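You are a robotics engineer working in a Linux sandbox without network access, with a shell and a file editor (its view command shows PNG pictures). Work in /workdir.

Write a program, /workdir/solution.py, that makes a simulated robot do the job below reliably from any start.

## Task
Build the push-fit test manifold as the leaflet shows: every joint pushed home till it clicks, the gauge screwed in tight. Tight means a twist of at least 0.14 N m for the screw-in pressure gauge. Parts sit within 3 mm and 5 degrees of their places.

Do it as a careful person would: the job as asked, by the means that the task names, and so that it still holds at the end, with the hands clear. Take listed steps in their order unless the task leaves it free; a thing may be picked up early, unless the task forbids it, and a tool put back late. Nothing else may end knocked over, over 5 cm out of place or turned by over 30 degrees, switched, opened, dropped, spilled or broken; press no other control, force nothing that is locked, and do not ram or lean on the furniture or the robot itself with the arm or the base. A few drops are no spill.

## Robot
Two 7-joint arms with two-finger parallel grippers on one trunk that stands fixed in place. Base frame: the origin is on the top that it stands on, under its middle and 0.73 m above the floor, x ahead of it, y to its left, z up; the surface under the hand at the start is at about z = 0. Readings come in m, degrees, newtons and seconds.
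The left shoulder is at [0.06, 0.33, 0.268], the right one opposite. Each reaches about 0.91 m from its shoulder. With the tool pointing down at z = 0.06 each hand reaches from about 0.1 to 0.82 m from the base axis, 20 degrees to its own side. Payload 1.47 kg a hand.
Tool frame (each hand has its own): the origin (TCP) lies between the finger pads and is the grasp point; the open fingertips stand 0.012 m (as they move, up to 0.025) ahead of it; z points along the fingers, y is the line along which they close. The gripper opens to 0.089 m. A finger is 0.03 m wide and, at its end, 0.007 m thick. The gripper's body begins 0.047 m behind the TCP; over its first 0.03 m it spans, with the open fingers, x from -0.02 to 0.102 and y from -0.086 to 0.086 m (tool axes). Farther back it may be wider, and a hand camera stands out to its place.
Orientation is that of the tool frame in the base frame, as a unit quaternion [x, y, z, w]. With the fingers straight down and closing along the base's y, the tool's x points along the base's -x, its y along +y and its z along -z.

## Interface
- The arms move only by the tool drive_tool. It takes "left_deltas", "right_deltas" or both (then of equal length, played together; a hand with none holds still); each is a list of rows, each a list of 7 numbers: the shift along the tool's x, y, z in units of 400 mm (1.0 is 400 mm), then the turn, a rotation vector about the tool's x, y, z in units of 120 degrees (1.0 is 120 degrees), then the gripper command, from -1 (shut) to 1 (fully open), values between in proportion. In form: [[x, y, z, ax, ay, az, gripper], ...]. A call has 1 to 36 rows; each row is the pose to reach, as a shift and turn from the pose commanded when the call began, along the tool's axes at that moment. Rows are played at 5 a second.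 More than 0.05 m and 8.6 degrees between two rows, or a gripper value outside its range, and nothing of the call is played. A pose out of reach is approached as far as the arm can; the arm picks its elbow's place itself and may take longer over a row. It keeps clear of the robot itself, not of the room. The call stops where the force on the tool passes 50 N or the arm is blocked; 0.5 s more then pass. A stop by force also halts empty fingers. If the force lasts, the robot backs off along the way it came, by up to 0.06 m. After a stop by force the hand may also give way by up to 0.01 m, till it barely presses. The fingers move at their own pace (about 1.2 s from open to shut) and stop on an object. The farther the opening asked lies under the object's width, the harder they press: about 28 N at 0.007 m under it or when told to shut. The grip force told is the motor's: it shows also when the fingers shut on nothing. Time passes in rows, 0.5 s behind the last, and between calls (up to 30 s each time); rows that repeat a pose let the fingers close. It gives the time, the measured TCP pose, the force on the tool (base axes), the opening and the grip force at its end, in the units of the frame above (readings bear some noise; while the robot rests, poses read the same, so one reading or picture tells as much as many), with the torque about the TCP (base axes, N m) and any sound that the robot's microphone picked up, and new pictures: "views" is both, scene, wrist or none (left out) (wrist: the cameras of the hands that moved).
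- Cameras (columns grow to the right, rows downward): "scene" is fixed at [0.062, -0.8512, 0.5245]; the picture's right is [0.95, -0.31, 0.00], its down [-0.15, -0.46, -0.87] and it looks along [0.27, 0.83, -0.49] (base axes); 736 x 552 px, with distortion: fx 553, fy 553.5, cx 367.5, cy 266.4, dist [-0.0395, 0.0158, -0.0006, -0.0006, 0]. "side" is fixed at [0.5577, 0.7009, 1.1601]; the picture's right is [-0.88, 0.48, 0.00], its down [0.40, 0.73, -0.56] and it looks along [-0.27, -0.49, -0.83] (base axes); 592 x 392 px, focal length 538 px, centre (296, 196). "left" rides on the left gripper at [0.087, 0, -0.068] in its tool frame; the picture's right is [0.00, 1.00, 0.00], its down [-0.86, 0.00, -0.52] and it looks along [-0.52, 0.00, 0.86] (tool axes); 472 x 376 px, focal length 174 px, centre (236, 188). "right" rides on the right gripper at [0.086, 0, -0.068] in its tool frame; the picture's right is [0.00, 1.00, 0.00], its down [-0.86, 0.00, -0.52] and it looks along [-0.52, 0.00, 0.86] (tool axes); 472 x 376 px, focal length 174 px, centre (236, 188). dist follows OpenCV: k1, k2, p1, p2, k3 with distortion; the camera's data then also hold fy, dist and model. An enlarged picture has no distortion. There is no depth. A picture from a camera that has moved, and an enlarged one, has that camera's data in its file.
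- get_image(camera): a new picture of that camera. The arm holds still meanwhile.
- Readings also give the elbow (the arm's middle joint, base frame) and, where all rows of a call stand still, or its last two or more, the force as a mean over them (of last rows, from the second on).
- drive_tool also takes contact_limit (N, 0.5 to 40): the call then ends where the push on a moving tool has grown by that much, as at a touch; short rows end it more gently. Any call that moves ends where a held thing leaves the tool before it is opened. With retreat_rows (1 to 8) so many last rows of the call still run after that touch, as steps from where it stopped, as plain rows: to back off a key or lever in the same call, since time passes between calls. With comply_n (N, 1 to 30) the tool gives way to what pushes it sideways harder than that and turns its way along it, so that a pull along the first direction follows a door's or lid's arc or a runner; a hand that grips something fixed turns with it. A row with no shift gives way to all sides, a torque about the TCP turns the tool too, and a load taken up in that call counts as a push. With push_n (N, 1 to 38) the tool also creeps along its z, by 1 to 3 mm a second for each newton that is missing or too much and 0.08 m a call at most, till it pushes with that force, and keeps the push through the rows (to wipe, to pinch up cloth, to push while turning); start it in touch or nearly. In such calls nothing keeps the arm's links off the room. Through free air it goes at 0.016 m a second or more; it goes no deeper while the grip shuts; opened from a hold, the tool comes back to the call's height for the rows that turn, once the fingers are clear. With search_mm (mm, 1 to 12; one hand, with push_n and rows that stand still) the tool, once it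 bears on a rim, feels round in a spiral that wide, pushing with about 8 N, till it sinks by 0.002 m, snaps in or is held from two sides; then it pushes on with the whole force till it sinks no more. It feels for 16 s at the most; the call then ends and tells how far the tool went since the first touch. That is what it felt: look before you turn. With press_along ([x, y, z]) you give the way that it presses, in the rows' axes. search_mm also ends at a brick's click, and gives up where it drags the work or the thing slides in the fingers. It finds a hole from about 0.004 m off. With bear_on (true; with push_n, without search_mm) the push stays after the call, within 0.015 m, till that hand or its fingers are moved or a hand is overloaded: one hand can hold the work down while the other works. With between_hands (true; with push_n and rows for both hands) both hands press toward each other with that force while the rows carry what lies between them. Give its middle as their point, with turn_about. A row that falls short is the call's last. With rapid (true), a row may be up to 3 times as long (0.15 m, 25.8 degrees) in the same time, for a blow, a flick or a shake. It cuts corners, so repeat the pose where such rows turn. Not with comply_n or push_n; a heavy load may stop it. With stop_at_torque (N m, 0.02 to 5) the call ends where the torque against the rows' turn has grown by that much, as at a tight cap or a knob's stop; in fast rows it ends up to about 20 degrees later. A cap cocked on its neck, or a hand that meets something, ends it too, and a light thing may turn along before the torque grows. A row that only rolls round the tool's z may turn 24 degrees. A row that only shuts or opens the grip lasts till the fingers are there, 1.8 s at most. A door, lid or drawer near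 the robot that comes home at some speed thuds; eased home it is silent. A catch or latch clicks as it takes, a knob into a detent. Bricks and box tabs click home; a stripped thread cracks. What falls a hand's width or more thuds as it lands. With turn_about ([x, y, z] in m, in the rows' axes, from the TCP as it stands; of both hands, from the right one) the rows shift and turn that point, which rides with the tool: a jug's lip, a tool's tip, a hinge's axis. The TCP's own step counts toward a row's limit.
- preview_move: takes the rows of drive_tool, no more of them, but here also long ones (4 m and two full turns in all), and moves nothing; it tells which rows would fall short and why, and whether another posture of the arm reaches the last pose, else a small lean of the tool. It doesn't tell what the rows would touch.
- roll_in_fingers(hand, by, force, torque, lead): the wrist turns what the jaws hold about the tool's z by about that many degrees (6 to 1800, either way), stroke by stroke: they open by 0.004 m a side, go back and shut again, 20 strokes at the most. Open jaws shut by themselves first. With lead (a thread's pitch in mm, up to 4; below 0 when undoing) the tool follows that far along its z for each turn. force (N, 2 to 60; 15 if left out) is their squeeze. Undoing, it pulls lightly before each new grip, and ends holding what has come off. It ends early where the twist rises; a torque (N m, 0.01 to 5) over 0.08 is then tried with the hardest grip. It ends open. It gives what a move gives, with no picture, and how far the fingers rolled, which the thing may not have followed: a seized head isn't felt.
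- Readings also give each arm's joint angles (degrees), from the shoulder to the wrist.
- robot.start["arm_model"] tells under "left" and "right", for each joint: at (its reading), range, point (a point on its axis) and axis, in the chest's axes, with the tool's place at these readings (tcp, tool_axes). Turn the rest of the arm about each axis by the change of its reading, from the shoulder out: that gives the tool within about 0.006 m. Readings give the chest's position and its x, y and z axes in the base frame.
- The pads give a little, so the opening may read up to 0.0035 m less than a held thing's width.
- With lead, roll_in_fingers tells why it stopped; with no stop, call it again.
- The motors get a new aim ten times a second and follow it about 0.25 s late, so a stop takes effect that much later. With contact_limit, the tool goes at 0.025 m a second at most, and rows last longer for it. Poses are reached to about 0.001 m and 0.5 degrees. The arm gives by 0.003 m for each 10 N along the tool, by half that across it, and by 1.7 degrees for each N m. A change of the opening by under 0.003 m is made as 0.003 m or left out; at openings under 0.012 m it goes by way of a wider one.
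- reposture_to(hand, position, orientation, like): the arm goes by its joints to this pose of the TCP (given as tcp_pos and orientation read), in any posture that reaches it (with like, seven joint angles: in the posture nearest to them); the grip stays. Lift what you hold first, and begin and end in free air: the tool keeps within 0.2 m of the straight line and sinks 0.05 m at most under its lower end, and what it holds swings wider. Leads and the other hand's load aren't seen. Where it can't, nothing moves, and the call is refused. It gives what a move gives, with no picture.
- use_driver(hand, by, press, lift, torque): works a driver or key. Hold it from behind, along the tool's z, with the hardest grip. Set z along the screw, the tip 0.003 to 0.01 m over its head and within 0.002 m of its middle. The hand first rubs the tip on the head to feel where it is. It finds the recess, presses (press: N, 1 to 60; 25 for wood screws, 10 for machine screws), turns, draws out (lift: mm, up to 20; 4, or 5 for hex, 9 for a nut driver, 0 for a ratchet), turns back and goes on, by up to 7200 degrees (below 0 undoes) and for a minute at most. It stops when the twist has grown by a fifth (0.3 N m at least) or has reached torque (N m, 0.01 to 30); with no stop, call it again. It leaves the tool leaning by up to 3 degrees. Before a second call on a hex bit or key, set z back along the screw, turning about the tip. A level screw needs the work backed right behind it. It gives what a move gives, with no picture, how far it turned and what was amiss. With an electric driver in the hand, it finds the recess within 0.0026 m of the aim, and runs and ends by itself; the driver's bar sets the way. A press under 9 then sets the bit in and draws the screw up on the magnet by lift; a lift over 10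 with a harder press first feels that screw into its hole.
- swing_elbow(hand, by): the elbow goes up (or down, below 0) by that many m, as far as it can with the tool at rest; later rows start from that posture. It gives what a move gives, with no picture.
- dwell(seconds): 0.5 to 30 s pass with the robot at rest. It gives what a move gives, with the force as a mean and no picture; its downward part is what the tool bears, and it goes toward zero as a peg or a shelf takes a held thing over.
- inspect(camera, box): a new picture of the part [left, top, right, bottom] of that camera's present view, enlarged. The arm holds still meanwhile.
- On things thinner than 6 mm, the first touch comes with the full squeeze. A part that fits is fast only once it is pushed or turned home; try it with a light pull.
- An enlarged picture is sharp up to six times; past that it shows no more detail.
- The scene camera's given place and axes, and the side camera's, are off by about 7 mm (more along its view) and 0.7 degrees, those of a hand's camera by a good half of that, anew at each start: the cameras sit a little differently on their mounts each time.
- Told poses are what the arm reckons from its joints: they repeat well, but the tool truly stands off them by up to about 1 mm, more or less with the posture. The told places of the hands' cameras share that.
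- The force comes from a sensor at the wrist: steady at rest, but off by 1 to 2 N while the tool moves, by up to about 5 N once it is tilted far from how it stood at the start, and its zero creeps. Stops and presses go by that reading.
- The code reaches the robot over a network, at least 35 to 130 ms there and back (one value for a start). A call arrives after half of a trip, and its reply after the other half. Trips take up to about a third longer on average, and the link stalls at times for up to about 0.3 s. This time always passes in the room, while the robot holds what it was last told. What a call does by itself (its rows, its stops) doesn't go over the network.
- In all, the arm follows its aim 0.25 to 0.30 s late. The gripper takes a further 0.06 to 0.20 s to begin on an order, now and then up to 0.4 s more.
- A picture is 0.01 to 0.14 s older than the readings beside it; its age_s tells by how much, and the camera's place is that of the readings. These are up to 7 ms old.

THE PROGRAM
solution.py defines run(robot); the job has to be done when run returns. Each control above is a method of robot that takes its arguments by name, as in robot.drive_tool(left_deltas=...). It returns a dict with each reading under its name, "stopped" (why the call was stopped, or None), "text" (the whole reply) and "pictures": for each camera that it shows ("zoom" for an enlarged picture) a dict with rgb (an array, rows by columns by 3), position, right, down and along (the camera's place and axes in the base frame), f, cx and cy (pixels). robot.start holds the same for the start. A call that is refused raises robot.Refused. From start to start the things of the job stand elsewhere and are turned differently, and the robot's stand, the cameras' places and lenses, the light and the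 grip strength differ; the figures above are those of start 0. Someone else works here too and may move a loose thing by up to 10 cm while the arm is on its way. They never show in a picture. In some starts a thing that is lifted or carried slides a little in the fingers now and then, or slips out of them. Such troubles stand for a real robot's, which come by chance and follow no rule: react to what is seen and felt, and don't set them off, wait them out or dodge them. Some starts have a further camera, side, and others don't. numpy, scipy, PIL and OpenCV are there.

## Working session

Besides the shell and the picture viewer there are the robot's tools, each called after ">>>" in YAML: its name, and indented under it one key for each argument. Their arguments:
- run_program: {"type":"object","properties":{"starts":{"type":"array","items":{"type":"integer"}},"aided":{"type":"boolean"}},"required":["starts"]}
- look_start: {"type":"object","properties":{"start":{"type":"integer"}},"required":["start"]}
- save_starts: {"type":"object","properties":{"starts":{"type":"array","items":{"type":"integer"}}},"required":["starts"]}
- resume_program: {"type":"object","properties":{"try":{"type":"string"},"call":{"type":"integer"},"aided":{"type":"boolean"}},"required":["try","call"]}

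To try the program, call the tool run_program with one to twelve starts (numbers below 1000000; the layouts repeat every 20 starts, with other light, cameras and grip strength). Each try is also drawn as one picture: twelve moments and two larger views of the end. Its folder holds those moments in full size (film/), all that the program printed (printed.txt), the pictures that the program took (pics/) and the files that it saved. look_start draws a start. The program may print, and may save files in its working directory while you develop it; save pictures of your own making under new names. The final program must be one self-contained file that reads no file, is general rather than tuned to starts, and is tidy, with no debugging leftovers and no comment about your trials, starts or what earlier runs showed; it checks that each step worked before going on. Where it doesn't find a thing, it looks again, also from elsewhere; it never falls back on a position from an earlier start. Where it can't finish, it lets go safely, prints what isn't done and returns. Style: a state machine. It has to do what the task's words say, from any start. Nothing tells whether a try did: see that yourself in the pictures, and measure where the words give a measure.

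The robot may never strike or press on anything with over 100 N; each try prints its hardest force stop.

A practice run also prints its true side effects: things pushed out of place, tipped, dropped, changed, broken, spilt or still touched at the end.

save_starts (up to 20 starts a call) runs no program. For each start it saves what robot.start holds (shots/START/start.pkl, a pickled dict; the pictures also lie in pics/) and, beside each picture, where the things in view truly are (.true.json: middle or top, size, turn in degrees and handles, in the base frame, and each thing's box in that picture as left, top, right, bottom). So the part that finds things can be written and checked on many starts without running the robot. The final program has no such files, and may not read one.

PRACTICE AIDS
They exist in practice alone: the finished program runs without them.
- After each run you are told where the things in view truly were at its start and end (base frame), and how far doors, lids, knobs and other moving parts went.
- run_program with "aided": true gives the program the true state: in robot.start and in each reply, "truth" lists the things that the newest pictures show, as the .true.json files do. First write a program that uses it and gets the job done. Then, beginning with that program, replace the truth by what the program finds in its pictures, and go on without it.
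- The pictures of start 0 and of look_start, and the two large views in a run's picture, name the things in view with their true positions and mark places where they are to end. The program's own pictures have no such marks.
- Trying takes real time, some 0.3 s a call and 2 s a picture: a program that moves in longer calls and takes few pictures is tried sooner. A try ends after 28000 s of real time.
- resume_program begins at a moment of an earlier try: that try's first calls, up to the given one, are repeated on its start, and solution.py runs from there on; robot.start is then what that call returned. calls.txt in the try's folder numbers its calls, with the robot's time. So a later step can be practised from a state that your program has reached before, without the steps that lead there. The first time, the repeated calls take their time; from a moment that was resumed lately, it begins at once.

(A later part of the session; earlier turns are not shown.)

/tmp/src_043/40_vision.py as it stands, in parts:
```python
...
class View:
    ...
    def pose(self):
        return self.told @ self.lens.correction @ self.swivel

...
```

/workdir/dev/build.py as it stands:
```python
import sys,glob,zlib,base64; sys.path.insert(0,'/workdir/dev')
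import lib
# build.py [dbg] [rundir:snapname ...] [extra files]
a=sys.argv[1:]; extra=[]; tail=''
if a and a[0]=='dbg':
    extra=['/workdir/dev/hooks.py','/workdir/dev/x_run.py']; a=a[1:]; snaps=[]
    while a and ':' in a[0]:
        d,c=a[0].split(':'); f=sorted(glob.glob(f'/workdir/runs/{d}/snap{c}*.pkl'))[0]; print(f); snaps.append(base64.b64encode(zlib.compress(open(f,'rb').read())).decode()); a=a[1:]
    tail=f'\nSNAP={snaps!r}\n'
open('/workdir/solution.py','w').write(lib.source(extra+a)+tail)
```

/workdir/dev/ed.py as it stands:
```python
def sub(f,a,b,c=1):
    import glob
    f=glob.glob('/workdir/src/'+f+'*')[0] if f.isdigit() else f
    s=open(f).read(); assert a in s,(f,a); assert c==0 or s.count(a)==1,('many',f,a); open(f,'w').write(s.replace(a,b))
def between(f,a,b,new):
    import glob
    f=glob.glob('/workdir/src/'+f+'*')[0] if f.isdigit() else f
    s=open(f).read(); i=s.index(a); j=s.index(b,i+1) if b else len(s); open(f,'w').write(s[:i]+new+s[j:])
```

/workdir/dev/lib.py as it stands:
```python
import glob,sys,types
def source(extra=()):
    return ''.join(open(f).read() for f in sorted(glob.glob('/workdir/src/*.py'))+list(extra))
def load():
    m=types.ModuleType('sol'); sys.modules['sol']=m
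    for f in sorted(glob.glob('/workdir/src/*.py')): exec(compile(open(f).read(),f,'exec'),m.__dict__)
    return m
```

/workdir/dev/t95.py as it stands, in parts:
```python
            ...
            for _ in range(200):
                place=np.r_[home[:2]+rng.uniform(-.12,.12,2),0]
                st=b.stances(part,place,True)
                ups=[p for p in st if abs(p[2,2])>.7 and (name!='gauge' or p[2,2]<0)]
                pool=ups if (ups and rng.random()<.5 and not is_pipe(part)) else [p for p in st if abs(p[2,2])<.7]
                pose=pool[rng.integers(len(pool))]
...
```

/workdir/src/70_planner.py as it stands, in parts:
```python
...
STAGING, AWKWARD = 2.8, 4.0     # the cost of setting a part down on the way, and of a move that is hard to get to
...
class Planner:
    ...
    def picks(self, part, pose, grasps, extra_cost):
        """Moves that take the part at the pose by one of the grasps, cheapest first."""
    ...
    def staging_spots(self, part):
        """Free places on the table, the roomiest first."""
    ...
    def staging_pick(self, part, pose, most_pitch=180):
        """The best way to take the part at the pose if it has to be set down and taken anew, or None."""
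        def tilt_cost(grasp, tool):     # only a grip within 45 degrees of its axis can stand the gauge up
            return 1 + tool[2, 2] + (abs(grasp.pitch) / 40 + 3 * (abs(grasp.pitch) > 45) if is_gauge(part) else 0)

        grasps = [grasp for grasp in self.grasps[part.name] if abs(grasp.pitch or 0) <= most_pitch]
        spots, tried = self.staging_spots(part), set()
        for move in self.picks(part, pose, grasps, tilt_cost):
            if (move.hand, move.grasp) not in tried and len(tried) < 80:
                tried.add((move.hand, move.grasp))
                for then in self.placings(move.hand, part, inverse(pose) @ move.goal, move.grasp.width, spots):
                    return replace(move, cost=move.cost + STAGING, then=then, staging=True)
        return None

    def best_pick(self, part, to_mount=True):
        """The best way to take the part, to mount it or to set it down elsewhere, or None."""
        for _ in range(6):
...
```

```bash
cd /workdir && python - <<'EOF'
import sys; sys.path.insert(0,'dev')
from ed import *
sub('70','''        spots, tried = self.staging_spots(part), set()
        for move in self.picks(part, pose, grasps, tilt_cost):
''','''        spots, tried, moves = self.staging_spots(part), set(), self.picks(part, pose, grasps, tilt_cost)
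        for move in moves:
''')
sub('70','''                    return replace(move, cost=move.cost + STAGING, then=then, staging=True)
        return None
''','''                    return replace(move, cost=move.cost + STAGING, then=then, staging=True)
        if moves and pose[2, 2] < -0.7:     # upside down in a tight place: it is first brought into the open as it is
            return replace(moves[0], cost=moves[0].cost + STAGING, then=moves[0], staging=True)
        return None
''')
EOF
cd dev && sed -e 's/place=np.r_\[home\[:2\]+rng.uniform(-.12,.12,2),0\]/place=np.r_[b.fixtures["manifold"].pose[:2,3]+rng.uniform((-.16,-.3),(.16,.3)),0]/' -e 's/rng.random()<.5/rng.random()<.9/' -e "s/(name!='gauge' or p\[2,2\]<0)/p[2,2]<0/" t95.py > t96.py
(timeout 400 python t96.py gauge 3 330 > /tmp/g1.txt 2>&1 &) ; timeout 400 python t96.py "gauge fitting,stop end" 4 330 > /tmp/g2.txt 2>&1; sleep 15; cat /tmp/g1.txt /tmp/g2.txt
```

```text
start276 gauge [0.16 0.24] z-1 h-90 r135 l45 l0  8s
start276 gauge [ 0.29 -0.17] z-1 h-90 r-135 r45 r0  9s
start276 gauge [0.09 0.21] z-1 h-90 l135 r45 r0  9s
start274 gauge [0.2  0.22] z-1 h-90 l135 l45 l0  7s
start274 gauge [ 0.17 -0.19] z-1 h-90 l-135 l45 l0  7s
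start274 gauge [0.17 0.21] z-1 h-90 r-135 l60 l45 l0  9s
start278 gauge [ 0.36 -0.03] z-1 h-90 r-135 r45 l0  5s
start278 gauge [ 0.07 -0.18] z-1 h-90 r135 r45 l0  9s
start278 gauge [ 0.1  -0.22] z-1 h-90 r135 r45 l0  7s
start290 gauge [0.22 0.13] z-1 h-90 l135 l-45 l0  7s
start290 gauge [0.17 0.21] z-1 h-90 l135 l-45 l0  6s
start290 gauge [0.16 0.12] z-1 h-90 l135 l-45 l0  7s
start246 gauge [ 0.29 -0.07] z-1 h-90 l135 r45 r0  6s
start246 gauge [0.29 0.19] z-1 h-90 r135 r45 r0  5s
start246 gauge [ 0.14 -0.01] z-1 h-90 l-180 l105 l45 l0  9s
start281 gauge [0.24 0.04] z-1 h-90 l135 l45 r0  9s
start281 gauge [ 0.18 -0.2 ] z-1 h-90 l-135 l45 r0  5s
start281 gauge [0.22 0.26] z-1 h-90 r-135 r45 r0  5s
start249 gauge [ 0.2  -0.13] z-1 h-90 r135 r45 r0  7s
start249 gauge [0.21 0.16] z0 h40 l-45 r0  5s
start249 gauge [ 0.4 -0. ] z-1 h-90 r135 r45 r0  10s
start289 gauge [0.43 0.04] z0 h170 r-75 r-45 r0  9s
start289 gauge [0.16 0.02] z-1 h-90 r135 r45 r0  4s
start289 gauge [ 0.2  -0.23] z-1 h-90 l-135 l-45 r0  6s
start262 gauge [ 0.37 -0.04] z-1 h-90 r-135 r-45 l0  9s
start262 gauge [0.17 0.03] z-1 h-90 r-165 r-75 r-45 l0  12s
start262 gauge [0.15 0.07] z-1 h-90 r-135 r-45 l0  9s
start264 gauge [ 0.29 -0.03] z-1 h-90 l-135 r-45 r0  4s
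start264 gauge [ 0.37 -0.16] z-1 h-90 r-135 r-45 r0  4s
start264 gauge [0.12 0.06] z-1 h-90 r165 l-105 l-45 l0  7s
start283 gauge [ 0.32 -0.17] z-1 h-90 l135 r45 r0  6s
start283 gauge [ 0.35 -0.  ] z-1 h-90 l-135 l-45 l0  4s
start283 gauge [0.1  0.18] z0 h60 l120 l45 l0  7s
start254 gauge [0.37 0.15] z-1 h-90 r-135 r45 l0  7s
start254 gauge [0.17 0.22] z-1 h-90 r-135 r45 l0  9s
start254 gauge [0.17 0.3 ] z-1 h-90 r-135 r45 l0  6s
start247 gauge [ 0.12 -0.11] z-1 h-90 r135 r45 r0  7s
start247 gauge [0.18 0.01] z-1 h-90 r-165 r-90 r-45 r0  10s
start247 gauge [0.41 0.22] z-1 h-90 l135 l45 l0  13s
start268 gauge [ 0.14 -0.12] z-1 h-90 l-135 r45 l0  9s
start246 gauge fitting [ 0.1 -0. ] z-1 h-90 r165 r-90  9s
start246 gauge fitting [0.13 0.01] z-1 h-90 r165 r-90  9s
start246 gauge fitting [0.36 0.05] z-1 h-90 r135 r-60  11s
start246 stop end [ 0.35 -0.  ] z-1 h-90 l135 l-60  8s
start246 stop end [ 0.3  -0.19] z-1 h-90 l135 l-60  8s
start246 stop end [0.36 0.23] z-1 h-90 l135 l-60  8s
start280 gauge fitting [ 0.37 -0.08] z-1 h-90 r135 r-45  12s
start280 gauge fitting [0.22 0.33] z-1 h-90 r165 r-75  8s
start280 gauge fitting [ 0.14 -0.01] z-1 h-90 l165 r-75  12s
start280 stop end [ 0.4  -0.11] z-1 h-90 l135 l-75  7s
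start280 stop end [0.36 0.12] z-1 h-90 r135 r-45  5s
start280 stop end [ 0.13 -0.02] z-1 h-90 l165 l75  10s
start286 gauge fitting [0.09 0.1 ] z-1 h-90 r165 r-90  6s
start286 gauge fitting [ 0.15 -0.13] z-1 h-90 l-180 l-90  12s
start286 gauge fitting [0.34 0.19] z-1 h-90 l135 l-60  7s
start286 stop end [0.29 0.06] z-1 h-90 r135 r-60  5s
start286 stop end [0.34 0.28] z-1 h-90 l135 l-60  5s
start286 stop end [0.07 0.17] z-1 h-90 l135 l-60  10s
start264 gauge fitting [ 0.36 -0.16] z0 h-150 l-75  1s
start264 gauge fitting [0.13 0.02] z-1 h-90 r165 l-60  8s
start264 gauge fitting [0.37 0.12] z-1 h-90 l135 l75  7s
start264 stop end [0.35 0.16] z-1 h-90 l135 l-60  5s
start264 stop end [0.06 0.11] z0 h130 l-105 r-60  5s
start264 stop end [0.11 0.2 ] z-1 h-90 l135 l-60  16s
start271 gauge fitting [0.1  0.05] z-1 h-90 r165 r-90  7s
start271 gauge fitting [0.28 0.2 ] z-1 h-90 r135 r-60  9s
start271 gauge fitting [ 0.33 -0.12] z-1 h-90 l-165 l-75  8s
start271 stop end [ 0.13 -0.02] z-1 h-90 l-180 r135 r-60  14s
start271 stop end [ 0.31 -0.12] z-1 h-90 r135 r-60  6s
start271 stop end [ 0.31 -0.08] z-1 h-90 r135 r-60  7s
start256 gauge fitting [0.37 0.13] z-1 h-90 l135 l75  6s
start256 gauge fitting [ 0.14 -0.15] z-1 h-90 l135 l75  8s
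start256 gauge fitting [0.16 0.2 ] z-1 h-90 r135 r60  6s
start256 stop end [ 0.35 -0.1 ] z-1 h-90 r135 r-60  6s
start256 stop end [0.11 0.19] z-1 h-90 l135 l90  13s
start256 stop end [0.14 0.3 ] z-1 h-90 NONE <<<<<< FAIL 1s
start262 gauge fitting [ 0.11 -0.24] z-1 h-90 l135 l-60  8s
start262 gauge fitting [ 0.4  -0.06] z-1 h-90 l135 l-60  10s
start262 gauge fitting [0.15 0.24] z-1 h-90 r135 r60  12s
start262 stop end [0.41 0.14] z-1 h-90 r135 r-60  5s
start262 stop end [0.29 0.2 ] z-1 h-90 l135 l-60  6s
start262 stop end [0.35 0.15] z-1 h-90 r135 r-60  8s
start276 gauge fitting [0.32 0.11] z-1 h-90 r135 r75  10s
start276 gauge fitting [ 0.07 -0.1 ] z-1 h-90 l165 l-90  9s
start276 gauge fitting [0.34 0.02] z-1 h-90 r135 r-60  12s
```

```bash
cd /workdir && awk 'length>120' src/*.py; python dev/build.py dbg 044_start290:270_approach; grep -n -B8 -A12 "^!! setback the lift" runs/044_start283/log.txt | cut -c1-220; echo; grep -n -A8 "== screw" runs/044_start289/log.txt | cut -c1-260;  grep -n -B4 -A3 "^!!" runs/044_start289/log.txt | cut -c1-200; grep -l "leant\|hardest press" runs/044*/log.txt
```

```text
/workdir/runs/044_start290/snap270_approach.pkl
566-332 drive r 5  t 683.0 [ 420.7 -281.    65.4] F [-2.6 -0.1 -1.7] T [ 0.2  -0.29 -0.25] w 0.0471 0.0   
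567-   fit 84 shut-off valve support 0.81 moved [-0.2  0.1  0.7] [ 1.4 -0.4  0.1] at [ 420.8 -264.4   14.1] lean 91.4
568-   fit 84 shut-off valve support 0.79 moved [-0.2  0.1  0.7] [ 1.4 -0.4  0.1] at [ 420.8 -264.4   14.1] lean 91.4
569-   resemblance 0.51 grip
570-334 drive r 1  t 684.2 [ 421.2 -281.4   58.5] F [-2.7 -0.1 -1.6] T [ 0.19 -0.29 -0.28] w 0.0471 0.1   
571-335 drive r 10 {'contact_limit': 6} t 686.8 [ 420.6 -281.9   29.8] F [-2.3  0.  -1.5] T [ 0.18 -0.26 -0.24] w 0.0471 0.0   
572-336 drive r 1  t 688.2 [ 420.5 -282.    29.8] F [-2.6  0.  -1.5] T [ 0.18 -0.29 -0.26] w 0.0255 28.6   
573-337 drive r 6  t 690.0 [ 420.7 -281.7   65.8] F [-2.5 -0.1 -1.5] T [ 0.19 -0.27 -0.26] w 0.0 10.7  stopped in row 6 (right hand): the held thing left the tool; the commanded pose is now the measured one ['stopped in 
574:!! setback the lift was stopped
575-== recover shut-off valve call 337
576-338 drive r 1  t 691.5 [ 420.7 -281.6   65.7] F [-2.5  0.1 -1.8] T [ 0.2  -0.27 -0.26] w 0.0269 0.1   
577-339 drive l 1  t 692.3 [220.6 520.  430.1] F [-0.3 -0.5 -0.1] T [ 0.06 -0.05 -0.02] w 0.0621 0.0   
578-== search shut-off valve call 339
579-340 repos r 0  t 694.1 [ 420.6 -433.5  180.3] F [-2.  -0.1 -1. ] T [ 0.1  -0.25 -0.16] w 0.0269 0.1 [ -19   -2  -13  129   29   74 -136]  
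580-341 drive r 1  t 695.3 [ 420.5 -433.2  180.1] F [-2.   0.2 -1. ] T [ 0.07 -0.25 -0.15] w 0.04 0.0   
581-344 repos r 0  t 701.9 [ 425.4 -262.6  159.4] F [ 1.3 -0.2  1.3] T [ 0.1   0.17 -0.06] w 0.04 0.1 [ 15  -8   5 138 -20  59 -57]  
582-345 drive r 1  t 702.7 [ 425.5 -263.   159.4] F [ 1.2 -0.3  1.2] T [ 0.12  0.16 -0.05] w 0.04 0.1   
583-   pin_down shut-off valve [ 424. -301.   13.] True [ 423.7 -302.1   13.3] [-0.02 -1.   -0.  ]
584-== approach shut-off valve call 346
585-347 repos r 0  t 722.6 [ 423.2 -328.4  110.3] F [-2.4 -0.2 -1.3] T [ 0.17 -0.27 -0.24] w 0.04 0.1 [ -16    4   -6  139   47   66 -142]  
586-348 drive r 1  t 723.6 [ 423.3 -328.3  110.3] F [-2.4 -0.1 -1.2] T [ 0.14 -0.27 -0.24] w 0.0467 0.1   

428:== screw gauge call 260
429-261 repos r 0  t 440.1 [ 219.2 -520.3  430.1] F [-0.4 -0.8 -0.3] T [ 0.08 -0.05 -0.04] w 0.0403 0.0 [-43 -29   0 109  -7 112 150]  
430-262 drive r 1  t 440.9 [ 219.6 -519.8  430. ] F [-0.3 -0.8 -0.2] T [ 0.08 -0.04 -0.04] w 0.0403 0.1   
431-263 roll_ l 0 {'by': 1800, 'lead': 1.4, 'torque': 0.2, 'force': 25} t 508.1 [314.9  -0.4 232.5] F [-0.1 -0.4  0.1] T [ 0.06 -0.01 -0.01] w 0.0733 0.0   ['fingers rolled: 1060.0', 'strokes: 7']
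432-264 roll_ l 0 {'by': 1800, 'lead': 1.4, 'torque': 0.2, 'force': 25} t 557.8 [315.1  -0.4 231.3] F [-0.1 -0.4  0.1] T [ 0.07 -0.02 -0.01] w 0.0726 0.1  the twist at the wrist rose to the torque asked for ['fingers rolled: 363.0', 'strokes: 5', 'stopped: the
433-== release gauge call 264
434-265 drive l 1  t 559.0 [315.1  -0.4 231.2] F [-0.1 -0.3 -0.1] T [ 0.05 -0.02 -0.01] w 0.0623 0.0   
435-266 drive l 4  t 560.5 [314.4  -0.6 281.1] F [-0.1 -0.4  0.1] T [ 0.06 -0.02 -0.02] w 0.0623 0.1   
436-== check gauge call 266
527-   in_tool [-2.4 -0.5 26.4] [-0.701  0.    -0.713]
528-   fit 71 shut-off valve support 0.59 moved [-0.   0.5 -0.6] [-2.8 -2.3 -0.1] at [ 461.9 -194.8   92.2] lean 89.5
529-== carry shut-off valve call 312
530-313 repos l 0  t 632.2 [485.  -78.1 197.2] F [3.3 2.5 3.5] T [-0.27  0.37  0.  ] w 0.0 18.2 [ 60  24  -8  94 -27  64 113] stopped (left hand): the held thing left the tool; the commanded pose is n
531:!! setback the left arm was stopped on its way: stopped (left hand): the held thing left the tool; the commanded pose is now the measured one
532-== recover shut-off valve call 313
533-314 drive r 1  t 633.0 [ 220.4 -520.3  429.8] F [-0.4 -1.5 -1.1] T [ 0.21 -0.03 -0.06] w 0.0323 0.0   
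534-315 drive l 1  t 634.2 [477.8 -82.8 191.6] F [-0.3 -0.1  0. ] T [ 0.    0.02 -0.01] w 0.027 0.1   
```

>>> resume_program:
  try: "044_start290"
  call: 270

```text
start 290: the program ran to its end; ended at 984 s after 273 calls; force stops 0; side effects: none; picture: runs/045_start290/film.png
truly, at the start (base frame, m): red-taped copper pipe middle [0.395, 0.435, 0.07], turned -90.0 degrees; blue-taped copper pipe middle [0.395, 0.375, 0.043], turned -90.0 degrees; green-taped copper pipe middle [0.315, 0.435, 0.055], turned -90.0 degrees; push-fit gauge fitting middle [0.486, -0.173, 0.013], turned 118.0 degrees; screw-in pressure gauge middle [0.216, -0.097, 0.022], turned 29.0 degrees; push-fit relief valve middle [0.569, -0.244, 0.012], turned -109.0 degrees; push-fit shut-off valve middle [0.363, -0.359, 0.014], turned -30.0 degrees; yellow-taped copper pipe middle [0.214, 0.415, 0.008], turned 153.0 degrees; push-fit stop end middle [0.342, -0.229, 0.021], turned -101.0 degrees; leaflet middle [0.565, 0.209, 0.133], turned -79.0 degrees
truly, at the end (base frame, m): red-taped copper pipe middle [0.315, 0.1, 0.117], turned 151.0 degrees; blue-taped copper pipe middle [0.315, 0.195, 0.09], turned -163.0 degrees; green-taped copper pipe middle [0.315, 0.005, 0.102], turned -91.0 degrees; push-fit gauge fitting middle [0.315, 0.1, 0.183], turned -14.0 degrees; screw-in pressure gauge middle [0.315, 0.1, 0.214], turned -31.0 degrees; push-fit relief valve middle [0.315, 0.005, 0.166], turned -53.0 degrees; push-fit shut-off valve middle [0.31, 0.195, 0.144], turned -88.0 degrees; yellow-taped copper pipe middle [0.315, 0.195, 0.191], turned 46.0 degrees; push-fit stop end middle [0.315, 0.195, 0.216], turned 6.0 degrees
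The manifold is built.
clock 984.1 cpu 71
```

```bash
cd /workdir && rm -rf /tmp/src_045 && cp -r src /tmp/src_045 && python dev/build.py dbg
```

```text
(no output)
```

>>> run_program:
  starts: [292,293,295,299,302,304,308,311]

```text
start 292: the program ran to its end; ended at 1040 s after 545 calls; force stops 0; side effects: none; picture: runs/046_start292/film.png
truly, at the start (base frame, m): red-taped copper pipe middle [0.295, 0.435, 0.07], turned -90.0 degrees; blue-taped copper pipe middle [0.295, 0.375, 0.043], turned -90.0 degrees; green-taped copper pipe middle [0.215, 0.435, 0.055], turned -90.0 degrees; push-fit gauge fitting middle [0.156, -0.094, 0.013], turned -92.0 degrees; screw-in pressure gauge middle [0.036, -0.186, 0.022], turned -167.0 degrees; push-fit relief valve middle [0.331, -0.297, 0.018], turned 131.0 degrees; push-fit shut-off valve middle [0.214, -0.195, 0.019], turned 114.0 degrees; yellow-taped copper pipe middle [0.275, 0.166, 0.008], turned -13.0 degrees; push-fit stop end middle [0.192, -0.269, 0.021], turned 43.0 degrees; leaflet middle [0.524, 0.1, 0.133], turned -90.0 degrees
truly, at the end (base frame, m): red-taped copper pipe middle [0.215, 0.1, 0.117], turned -45.0 degrees; blue-taped copper pipe middle [0.215, 0.195, 0.09], turned -3.0 degrees; green-taped copper pipe middle [0.215, 0.005, 0.102], turned -60.0 degrees; push-fit gauge fitting middle [0.215, 0.1, 0.183], turned 45.0 degrees; screw-in pressure gauge middle [0.215, 0.1, 0.214], turned 70.0 degrees; push-fit relief valve middle [0.215, 0.005, 0.167], turned -80.0 degrees; push-fit shut-off valve middle [0.21, 0.195, 0.144], turned -90.0 degrees; yellow-taped copper pipe middle [0.216, 0.195, 0.191], turned -14.0 degrees; push-fit stop end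 middle [0.216, 0.195, 0.216], turned -18.0 degrees
grip: the lift was stopped
seat: the gauge does not go in
The manifold is built.
clock 1040.3 cpu 276

start 293: the program ran to its end; ended at 1177 s after 633 calls; force stops 0; side effects: none; picture: runs/046_start293/film.png
truly, at the start (base frame, m): red-taped copper pipe middle [0.395, 0.385, 0.07], turned -90.0 degrees; blue-taped copper pipe middle [0.395, 0.325, 0.043], turned -90.0 degrees; green-taped copper pipe middle [0.315, 0.385, 0.055], turned -90.0 degrees; push-fit gauge fitting middle [0.596, -0.255, 0.013], turned -17.0 degrees; screw-in pressure gauge middle [0.216, -0.304, 0.022], turned -48.0 degrees; push-fit relief valve middle [0.45, -0.017, 0.013], turned 23.0 degrees; push-fit shut-off valve middle [0.303, -0.156, 0.015], turned 83.0 degrees; yellow-taped copper pipe middle [0.397, 0.115, 0.008], turned 18.0 degrees; push-fit stop end middle [0.47, -0.109, 0.016], turned 148.0 degrees; leaflet middle [0.628, 0.005, 0.133], turned -90.0 degrees
truly, at the end (base frame, m): red-taped copper pipe middle [0.315, 0.05, 0.117], turned -105.0 degrees; blue-taped copper pipe middle [0.315, 0.145, 0.09], turned -103.0 degrees; green-taped copper pipe middle [0.315, -0.045, 0.102], turned -40.0 degrees; push-fit gauge fitting middle [0.315, 0.05, 0.183], turned -60.0 degrees; screw-in pressure gauge middle [0.315, 0.05, 0.214], turned 109.0 degrees; push-fit relief valve middle [0.315, -0.045, 0.166], turned 113.0 degrees; push-fit shut-off valve middle [0.31, 0.145, 0.144], turned -90.0 degrees; yellow-taped copper pipe middle [0.315, 0.145, 0.191], turned 149.0 degrees; push-fit stop end middle [0.316, 0.145, 0.216], turned 100.0 degrees
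grip: the gauge has moved
approach: the gauge is no longer where it was
grip: the lift was stopped
carry: the left arm was stopped on its way: stopped (left hand): the held thing left the tool; the commanded pose is now the measured one
grip: the lift was stopped
set_down: the left arm was stopped on its way: stopped (left hand): the held thing left the tool; the commanded pose is now the measured one
The manifold is built.
clock 1176.6 cpu 269

start 295: the program ran to its end; ended at 4279 s after 1652 calls; force stops 0; side effects: push adapter on the floor; picture: runs/046_start295/film.png
truly, at the start (base frame, m): red-taped copper pipe middle [0.395, 0.435, 0.07], turned -90.0 degrees; blue-taped copper pipe middle [0.395, 0.375, 0.043], turned -90.0 degrees; green-taped copper pipe middle [0.315, 0.435, 0.055], turned -90.0 degrees; push-fit gauge fitting middle [0.18, -0.236, 0.013], turned 171.0 degrees; screw-in pressure gauge middle [0.501, -0.239, 0.022], turned 14.0 degrees; push-fit relief valve middle [0.296, -0.24, 0.018], turned -92.0 degrees; push-fit shut-off valve middle [0.488, -0.313, 0.011], turned 123.0 degrees; yellow-taped copper pipe middle [0.428, 0.193, 0.008], turned -58.0 degrees; push-fit stop end middle [0.177, -0.298, 0.016], turned -110.0 degrees; leaflet middle [0.604, 0.022, 0.133], turned -92.0 degrees
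truly, at the end (base frame, m): red-taped copper pipe middle [0.315, 0.1, 0.117], turned 141.0 degrees; blue-taped copper pipe middle [0.315, 0.195, 0.09], turned -165.0 degrees; green-taped copper pipe middle [0.315, 0.005, 0.102], turned -91.0 degrees; push-fit gauge fitting middle [0.67, 0.769, -0.717], turned -35.0 degrees; screw-in pressure gauge middle [0.501, -0.239, 0.022], turned 14.0 degrees; push-fit relief valve middle [0.296, -0.24, 0.018], turned -92.0 degrees; push-fit shut-off valve middle [0.162, 0.105, 0.011], turned 61.0 degrees; yellow-taped copper pipe middle [0.428, 0.193, 0.008], turned -58.0 degrees; push-fit stop end middle [0.177, -0.298, 0.016], turned -110.0 degrees
set_down: the left arm was stopped on its way: stopped (left hand): the held thing left the tool; the commanded pose is now the measured one
search: the gauge fitting was not found
search: the gauge fitting was not found
search: the gauge fitting was not found
search: the gauge fitting was not found
search: the gauge fitting was not found
Not done: gauge fitting, gauge, relief valve, shut-off valve, yellow pipe, stop end
clock 4278.7 cpu 2287

start 299: the program ran to its end; ended at 804 s after 403 calls; force stops 0; side effects: none; picture: runs/046_start299/film.png
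truly, at the start (base frame, m): red-taped copper pipe middle [0.395, 0.385, 0.07], turned -90.0 degrees; blue-taped copper pipe middle [0.395, 0.325, 0.043], turned -90.0 degrees; green-taped copper pipe middle [0.315, 0.385, 0.055], turned -90.0 degrees; push-fit gauge fitting middle [0.513, -0.206, 0.013], turned 100.0 degrees; screw-in pressure gauge middle [0.131, 0.04, 0.022], turned -74.0 degrees; push-fit relief valve middle [0.557, -0.127, 0.012], turned -67.0 degrees; push-fit shut-off valve middle [0.336, -0.182, 0.016], turned 163.0 degrees; yellow-taped copper pipe middle [0.377, 0.124, 0.008], turned -115.0 degrees; push-fit stop end middle [0.365, -0.257, 0.021], turned 0.0 degrees; leaflet middle [0.587, 0.168, 0.133], turned -83.0 degrees
truly, at the end (base frame, m): red-taped copper pipe middle [0.315, 0.05, 0.117], turned -105.0 degrees; blue-taped copper pipe middle [0.315, 0.145, 0.09], turned -89.0 degrees; green-taped copper pipe middle [0.315, -0.045, 0.102], turned -46.0 degrees; push-fit gauge fitting middle [0.315, 0.05, 0.183], turned 68.0 degrees; screw-in pressure gauge middle [0.315, 0.05, 0.214], turned -68.0 degrees; push-fit relief valve middle [0.315, -0.045, 0.166], turned -22.0 degrees; push-fit shut-off valve middle [0.31, 0.145, 0.144], turned -91.0 degrees; yellow-taped copper pipe middle [0.315, 0.145, 0.191], turned -46.0 degrees; push-fit stop end middle [0.315, 0.144, 0.216], turned 86.0 degrees
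The manifold is built.
clock 804.4 cpu 186

start 302: the program ran to its end; ended at 836 s after 422 calls; force stops 0; side effects: none; picture: runs/046_start302/film.png
truly, at the start (base frame, m): red-taped copper pipe middle [0.345, 0.335, 0.07], turned -90.0 degrees; blue-taped copper pipe middle [0.345, 0.275, 0.043], turned -90.0 degrees; green-taped copper pipe middle [0.265, 0.335, 0.055], turned -90.0 degrees; push-fit gauge fitting middle [0.353, -0.096, 0.013], turned 163.0 degrees; screw-in pressure gauge middle [0.369, -0.359, 0.027], turned 166.0 degrees; push-fit relief valve middle [0.425, -0.417, 0.012], turned 54.0 degrees; push-fit shut-off valve middle [0.376, 0.026, 0.011], turned -177.0 degrees; yellow-taped copper pipe middle [0.183, 0.168, 0.008], turned 142.0 degrees; push-fit stop end middle [0.174, -0.248, 0.016], turned -56.0 degrees; leaflet middle [0.57, 0.015, 0.133], turned -89.0 degrees
truly, at the end (base frame, m): red-taped copper pipe middle [0.265, 0.0, 0.117], turned -149.0 degrees; blue-taped copper pipe middle [0.265, 0.095, 0.09], turned -136.0 degrees; green-taped copper pipe middle [0.265, -0.095, 0.102], turned -21.0 degrees; push-fit gauge fitting middle [0.265, 0.0, 0.183], turned 60.0 degrees; screw-in pressure gauge middle [0.265, 0.0, 0.214], turned -69.0 degrees; push-fit relief valve middle [0.265, -0.095, 0.166], turned -158.0 degrees; push-fit shut-off valve middle [0.26, 0.095, 0.144], turned -90.0 degrees; yellow-taped copper pipe middle [0.266, 0.095, 0.191], turned -30.0 degrees; push-fit stop end middle [0.266, 0.095, 0.216], turned -92.0 degrees
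The manifold is built.
clock 836.4 cpu 190

start 304: the program ran to its end; ended at 794 s after 409 calls; force stops 0; side effects: none; picture: runs/046_start304/film.png
truly, at the start (base frame, m): red-taped copper pipe middle [0.295, 0.335, 0.07], turned -90.0 degrees; blue-taped copper pipe middle [0.295, 0.275, 0.043], turned -90.0 degrees; green-taped copper pipe middle [0.215, 0.335, 0.055], turned -90.0 degrees; push-fit gauge fitting middle [0.201, -0.415, 0.018], turned 69.0 degrees; screw-in pressure gauge middle [0.38, -0.278, 0.022], turned -77.0 degrees; push-fit relief valve middle [0.4, -0.385, 0.012], turned -72.0 degrees; push-fit shut-off valve middle [0.3, 0.111, 0.011], turned 35.0 degrees; yellow-taped copper pipe middle [0.445, 0.281, 0.008], turned -149.0 degrees; push-fit stop end middle [0.124, -0.07, 0.016], turned 111.0 degrees; leaflet middle [0.518, 0.003, 0.133], turned -90.0 degrees
truly, at the end (base frame, m): red-taped copper pipe middle [0.215, 0.0, 0.117], turned -91.0 degrees; blue-taped copper pipe middle [0.215, 0.095, 0.09], turned -42.0 degrees; green-taped copper pipe middle [0.215, -0.095, 0.102], turned -12.0 degrees; push-fit gauge fitting middle [0.215, 0.0, 0.183], turned 3.0 degrees; screw-in pressure gauge middle [0.215, 0.0, 0.214], turned -9.0 degrees; push-fit relief valve middle [0.215, -0.095, 0.167], turned -53.0 degrees; push-fit shut-off valve middle [0.21, 0.095, 0.144], turned -91.0 degrees; yellow-taped copper pipe middle [0.214, 0.095, 0.191], turned -22.0 degrees; push-fit stop end middle [0.214, 0.095, 0.216], turned -175.0 degrees
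The manifold is built.
clock 794.5 cpu 176

start 308: the program ran to its end; ended at 905 s after 451 calls; force stops 0; side effects: none; picture: runs/046_start308/film.png
truly, at the start (base frame, m): red-taped copper pipe middle [0.345, 0.385, 0.07], turned -90.0 degrees; blue-taped copper pipe middle [0.345, 0.325, 0.043], turned -90.0 degrees; green-taped copper pipe middle [0.265, 0.385, 0.055], turned -90.0 degrees; push-fit gauge fitting middle [0.156, -0.04, 0.013], turned 113.0 degrees; screw-in pressure gauge middle [0.301, -0.264, 0.027], turned -30.0 degrees; push-fit relief valve middle [0.185, -0.248, 0.012], turned -18.0 degrees; push-fit shut-off valve middle [0.171, 0.049, 0.011], turned 140.0 degrees; yellow-taped copper pipe middle [0.384, 0.149, 0.008], turned -177.0 degrees; push-fit stop end middle [0.438, -0.185, 0.016], turned -174.0 degrees; leaflet middle [0.573, 0.047, 0.133], turned -88.0 degrees
truly, at the end (base frame, m): red-taped copper pipe middle [0.265, 0.05, 0.117], turned -30.0 degrees; blue-taped copper pipe middle [0.265, 0.145, 0.09], turned -58.0 degrees; green-taped copper pipe middle [0.265, -0.045, 0.102], turned -36.0 degrees; push-fit gauge fitting middle [0.265, 0.05, 0.183], turned -45.0 degrees; screw-in pressure gauge middle [0.265, 0.05, 0.214], turned 50.0 degrees; push-fit relief valve middle [0.265, -0.045, 0.166], turned 53.0 degrees; push-fit shut-off valve middle [0.26, 0.145, 0.144], turned -91.0 degrees; yellow-taped copper pipe middle [0.265, 0.145, 0.191], turned 61.0 degrees; push-fit stop end middle [0.266, 0.145, 0.216], turned -82.0 degrees
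The manifold is built.
clock 905.0 cpu 210

start 311: the program ran to its end; ended at 964 s after 495 calls; force stops 0; side effects: none; picture: runs/046_start311/film.png
truly, at the start (base frame, m): red-taped copper pipe middle [0.295, 0.335, 0.07], turned -90.0 degrees; blue-taped copper pipe middle [0.295, 0.275, 0.043], turned -90.0 degrees; green-taped copper pipe middle [0.215, 0.335, 0.055], turned -90.0 degrees; push-fit gauge fitting middle [0.266, -0.334, 0.018], turned 36.0 degrees; screw-in pressure gauge middle [0.293, -0.145, 0.022], turned 46.0 degrees; push-fit relief valve middle [0.035, -0.164, 0.012], turned -167.0 degrees; push-fit shut-off valve middle [0.331, 0.154, 0.011], turned 73.0 degrees; yellow-taped copper pipe middle [0.3, 0.419, 0.008], turned 141.0 degrees; push-fit stop end middle [0.134, -0.067, 0.016], turned 14.0 degrees; leaflet middle [0.465, 0.074, 0.133], turned -91.0 degrees
truly, at the end (base frame, m): red-taped copper pipe middle [0.215, 0.0, 0.117], turned -23.0 degrees; blue-taped copper pipe middle [0.215, 0.095, 0.09], turned -104.0 degrees; green-taped copper pipe middle [0.215, -0.095, 0.102], turned -22.0 degrees; push-fit gauge fitting middle [0.215, 0.0, 0.183], turned 44.0 degrees; screw-in pressure gauge middle [0.215, 0.0, 0.214], turned 24.0 degrees; push-fit relief valve middle [0.215, -0.095, 0.166], turned -55.0 degrees; push-fit shut-off valve middle [0.21, 0.095, 0.144], turned -90.0 degrees; yellow-taped copper pipe middle [0.215, 0.095, 0.191], turned -16.0 degrees; push-fit stop end middle [0.216, 0.094, 0.216], turned 52.0 degrees
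The manifold is built.
clock 964.3 cpu 223
```

```bash
cd /workdir && grep -n -B22 -A6 "^!! setback the left arm" runs/046_start295/log.txt | cut -c1-200; grep -n "^==\|^!!" runs/046_start295/log.txt | cut -c1-120 | tail -48 | head -30
```

```text
30-40 drive l 1  t 98.0 [ 223.6 -242.1  123.8] F [-0.1 -0.6  0.1] T [ 0.09 -0.03 -0.04] w 0.0463 0.0   
31-   fit 1 gauge fitting support 0.62 moved [0.  0.2 0.2] [ 1.6 -0.9 -0.3] at [ 200.1 -239.6   16.3] lean 97.1
32-   resemblance 0.38 approach
33-   fit 2 gauge fitting support 0.68 moved [ 1.7 -0.4  2.1] [-0.8 -5.7  1.3] at [ 200.6 -239.7   15.5] lean 95.8
34-   resemblance 0.36 approach
35-   fit 3 gauge fitting support 0.56 moved [ 1.4 -0.1 -0.7] [-0.3 -1.7 -0.2] at [ 159.9 -233.4   12.1] lean 81.2
36-   resemblance -0.00 approach
37-== grip gauge fitting call 41 pitch -120 [-14.   0.   2.] cost 3.18 left
38-42 drive l 5  t 100.5 [ 196.3 -238.9   64.4] F [-0.1 -0.1 -0.1] T [ 0.03 -0.01 -0.02] w 0.0463 0.1   
39-   fit 4 gauge fitting support 0.60 moved [-0.5  0.1  0.9] [-0.5 -2.4  0.1] at [ 199.6 -239.5   17.7] lean 99.5
40-   fit 4 gauge fitting support 0.63 moved [-0.5  0.1  0.9] [-0.5 -2.4  0.1] at [ 199.6 -239.5   17.7] lean 99.5
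41-   resemblance 0.27 grip
42-44 drive l 1  t 101.8 [ 196.  -238.9   59.8] F [ 0.  -0.5  0. ] T [ 0.08  0.   -0.04] w 0.0463 0.1   
43-45 drive l 10 {'contact_limit': 6} t 104.4 [ 195.3 -239.2   31.3] F [-0.1 -0.4  0.2] T [ 0.07 -0.03 -0.03] w 0.0463 0.1   
44-46 drive l 1  t 105.8 [ 195.2 -239.    31.2] F [-0.2 -0.6  0.7] T [ 0.05 -0.04 -0.03] w 0.0273 28.0   
45-47 drive l 5  t 107.4 [ 196.  -239.3   66.4] F [-0.1 -0.5 -0.3] T [ 0.07 -0.02 -0.03] w 0.0268 27.9   
46-48 drive l 4  t 108.8 [ 218.2 -242.5  127. ] F [-0.1 -0.3 -0.2] T [ 0.05 -0.04 -0.03] w 0.0268 27.6   
47-   in_tool [13.3  0.1  8.8] [-0.883 -0.     0.469]
48-   fit 5 gauge fitting support 0.60 moved [ 4.9 -0.8  0.6] [3.1 1.8 0.4] at [ 227.5 -244.   114.1] lean 97.3
49-== set_down gauge fitting call 49
50-50 repos l 0  t 115.7 [579.6 219.  541.6] F [ 0.  -0.6 -0.3] T [0.05 0.02 0.06] w 0.0268 27.9 [ 18 -17  -7 104   6  48  40]  
51-51 repos l 0  t 117.4 [558.3 524.5 177.3] F [0.4 1.3 1.9] T [ 0.01  0.08 -0.03] w 0.0 16.1 [-27  19  -3 101  23  68  39] stopped (left hand): the held thing left the tool; the commanded pose is now
52:!! setback the left arm was stopped on its way: stopped (left hand): the held thing left the tool; the commanded pose is now the measured one
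53-== recover gauge fitting call 51
54-52 drive r 1  t 118.2 [ 220.4 -480.2  429.9] F [ 0.2 -0.1 -0.3] T [ 0.01  0.06 -0.02] w 0.0889 0.1   ['heard: thud']
55-53 drive l 1  t 119.6 [556.8 525.2 172.5] F [ 0.  -0.5  0.1] T [0.07 0.01 0.  ] w 0.0268 0.1   
56-== search gauge fitting call 53
57-54 repos l 0  t 121.9 [569.2 518.7 216.8] F [ 0.1 -0.4  0.1] T [0.07 0.01 0.  ] w 0.0268 0.0 [-20  14   0 101   0  65  10]  
58-55 drive l 1  t 123.0 [569.  518.6 216.5] F [-0.1 -0.3  0. ] T [ 0.06 -0.01 -0.01] w 0.04 0.0   
543:!! setback the gauge fitting was not found
544:== give_up gauge fitting call 612
547:== next_step gauge fitting call 614
548:== search shut-off valve call 614
549:== approach shut-off valve call 614
571:== grip shut-off valve call 625 pitch 75 [16.  0. 14.] cost 2.75 right
583:== set_down shut-off valve call 633
602:== next_step shut-off valve call 645
603:== search red pipe call 645
604:== approach red pipe call 645
613:== grip red pipe call 652 pitch 0 [ -0.   0. 100.] cost 1.10 left
625:== carry red pipe call 660
633:== align red pipe call 666
648:== seat red pipe call 671
653:== push red pipe call 673
666:== release red pipe call 679
669:== check red pipe call 681
670:== next_step red pipe call 681
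671:== search blue pipe call 681
672:== approach blue pipe call 681
680:== grip blue pipe call 687 pitch -15 [-6.  0. 55.] cost 1.02 left
692:== carry blue pipe call 695
700:== align blue pipe call 701
715:== seat blue pipe call 706
720:== push blue pipe call 708
731:== release blue pipe call 713
734:== check blue pipe call 715
735:== next_step blue pipe call 715
736:== search green pipe call 715
737:== approach green pipe call 715
```

```bash
cd /workdir && sed -n '/^class Wayfinder/,$p' src/30_arm.py; grep -n -A22 "def route" src/30_arm.py; sed -n 1,110p src/50_bench.py | grep -n -A12 "def inland\|def on_table"
```

```text
class Wayfinder:
    """Joins two postures by legs that are straight in the joints, growing a tree of them from either end.
    The legs keep the margin; near an end they keep what room there is at that end."""

    def __init__(self, arm, ends, solids, hand_spheres, margin):
        self.arm, self.ends, self.solids, self.hand_spheres, self.margin = arm, ends, solids, hand_spheres, margin
        self.places, self.room = arm.tcp(ends)[:, :3, 3], arm.clearance(ends, solids, hand_spheres)

    def is_clear(self, postures):
        away = np.linalg.norm(self.arm.tcp(postures)[:, None, :3, 3] - self.places, axis=-1)
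        needed = np.minimum(self.margin, (self.room + 0.12 * away).min(1)) - 0.001
        return self.arm.clearance(postures, self.solids, self.hand_spheres) >= needed

    def glides(self, start, end):
        """Whether the leg is clear, and tame enough for reposture_to, which else takes a way of its own:
        the tool keeps near the straight line and does not dip, and the elbow does not sink below the tool."""
        way = np.linspace(start, end, 3 + int(np.abs(end - start).max() / 0.04))
        places, elbows = self.arm.tcp(way)[:, :3, 3], self.arm.elbow(way[[0, -1]])
        chord = places[-1] - places[0]
        share = np.clip((places - places[0]) @ chord / max(chord @ chord, 1e-9), 0, 1)
        return bool(np.linalg.norm(places - places[0] - np.outer(share, chord), axis=1).max() < 0.17
                    and places[:, 2].min() > places[[0, -1], 2].min() - 0.04
                    and elbows[1, 2] > min(elbows[0, 2] - 0.035, places[-1, 2]) and self.is_clear(way).all())

    def sprouts(self, root, aim, random):
        """Clear postures near the root, those with room and on the way to the aim first."""
        pose = self.arm.tcp(root)
        drawn = [shift(z=up) @ pose @ shift(z=-back) for up, back in random.random((3, 2)) ** 2 * 0.16]
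        postures = np.vstack([self.arm.solve(np.array(drawn), np.tile(root, (3, 1)), 4)[0],
                              root + random.random((16, 1)) ** 2 * (aim - root)
                              + random.normal(0, random.choice((0.08, 0.2, 0.45)), (16, 7))])
        postures = postures[self.arm.comfortable(postures)]
        room = self.arm.clearance(postures, self.solids, self.hand_spheres) if len(postures) else np.zeros(0)
        return postures[np.argsort(np.linalg.norm(postures - aim, axis=1) * random.random() - 40 * room)]

    def find(self, random, rounds, direct):
        if direct and self.glides(*self.ends):
            return [self.ends[1]]
        trees = [[[end]] for end in self.ends]      # each entry is a way from the tree's end
        for count in range(rounds):
            tree, other, order = trees[count % 2], trees[1 - count % 2], (-1) ** count
            branch = tree[int(len(tree) * random.random() ** 0.6)]
            for posture in self.sprouts(branch[-1], other[random.integers(len(other))][-1], random)[:3]:
                if self.glides(*(branch[-1], posture)[::order]):
                    tree.append(branch + [posture])
                    nearest = min(other, key=lambda way: np.linalg.norm(way[-1] - posture))
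                    if self.glides(*(posture, nearest[-1])[::order]):
                        return self.shortened((tree[-1] + nearest[::-1])[::order], direct)
                    break
        return None

    def shortened(self, way, direct):
        legs, here = [], 0
        while here < len(way) - 1:
            last = len(way) - 1 - (here == 0 and not direct)
            here = next((there for there in range(last, here + 1, -1) if self.glides(way[here], way[there])), here + 1)
            legs.append(way[here])
        return legs
189:    def route(self, start, end, solids, hand_spheres, random, direct=True):
190-        """Postures to pass on a clear way from start to end (the last is end), or None."""
191-        for margin, rounds in ((0.025, 150), (0.012, 500)):
192-            way = Wayfinder(self, np.array([start, end]), solids, hand_spheres, margin).find(random, rounds, direct)
193-            if way is not None:
194-                return way
195-        return None
196-
197-
198-class Wayfinder:
199-    """Joins two postures by legs that are straight in the joints, growing a tree of them from either end.
200-    The legs keep the margin; near an end they keep what room there is at that end."""
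201-
202-    def __init__(self, arm, ends, solids, hand_spheres, margin):
203-        self.arm, self.ends, self.solids, self.hand_spheres, self.margin = arm, ends, solids, hand_spheres, margin
204-        self.places, self.room = arm.tcp(ends)[:, :3, 3], arm.clearance(ends, solids, hand_spheres)
205-
206-    def is_clear(self, postures):
207-        away = np.linalg.norm(self.arm.tcp(postures)[:, None, :3, 3] - self.places, axis=-1)
208-        needed = np.minimum(self.margin, (self.room + 0.12 * away).min(1)) - 0.001
209-        return self.arm.clearance(postures, self.solids, self.hand_spheres) >= needed
210-
211-    def glides(self, start, end):
98:    def inland(self, places):
99-        """How far each place lies from the table's nearest edge."""
100-        return np.minimum(places[..., :2] - self.extent[0], self.extent[1] - places[..., :2]).min(-1)
101-
102:    def on_table(self, place):
103-        return bool(self.inland(place) > 0)
104-
105-    def over(self, name, place, border=0.0):
106-        """Whether the place lies over the fixture's base, widened by the border."""
107-        fixture = self.fixtures[name]
108-        if fixture.pose is None:
109-            return False
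110-        base = fixture.placed_solids()[0]
```

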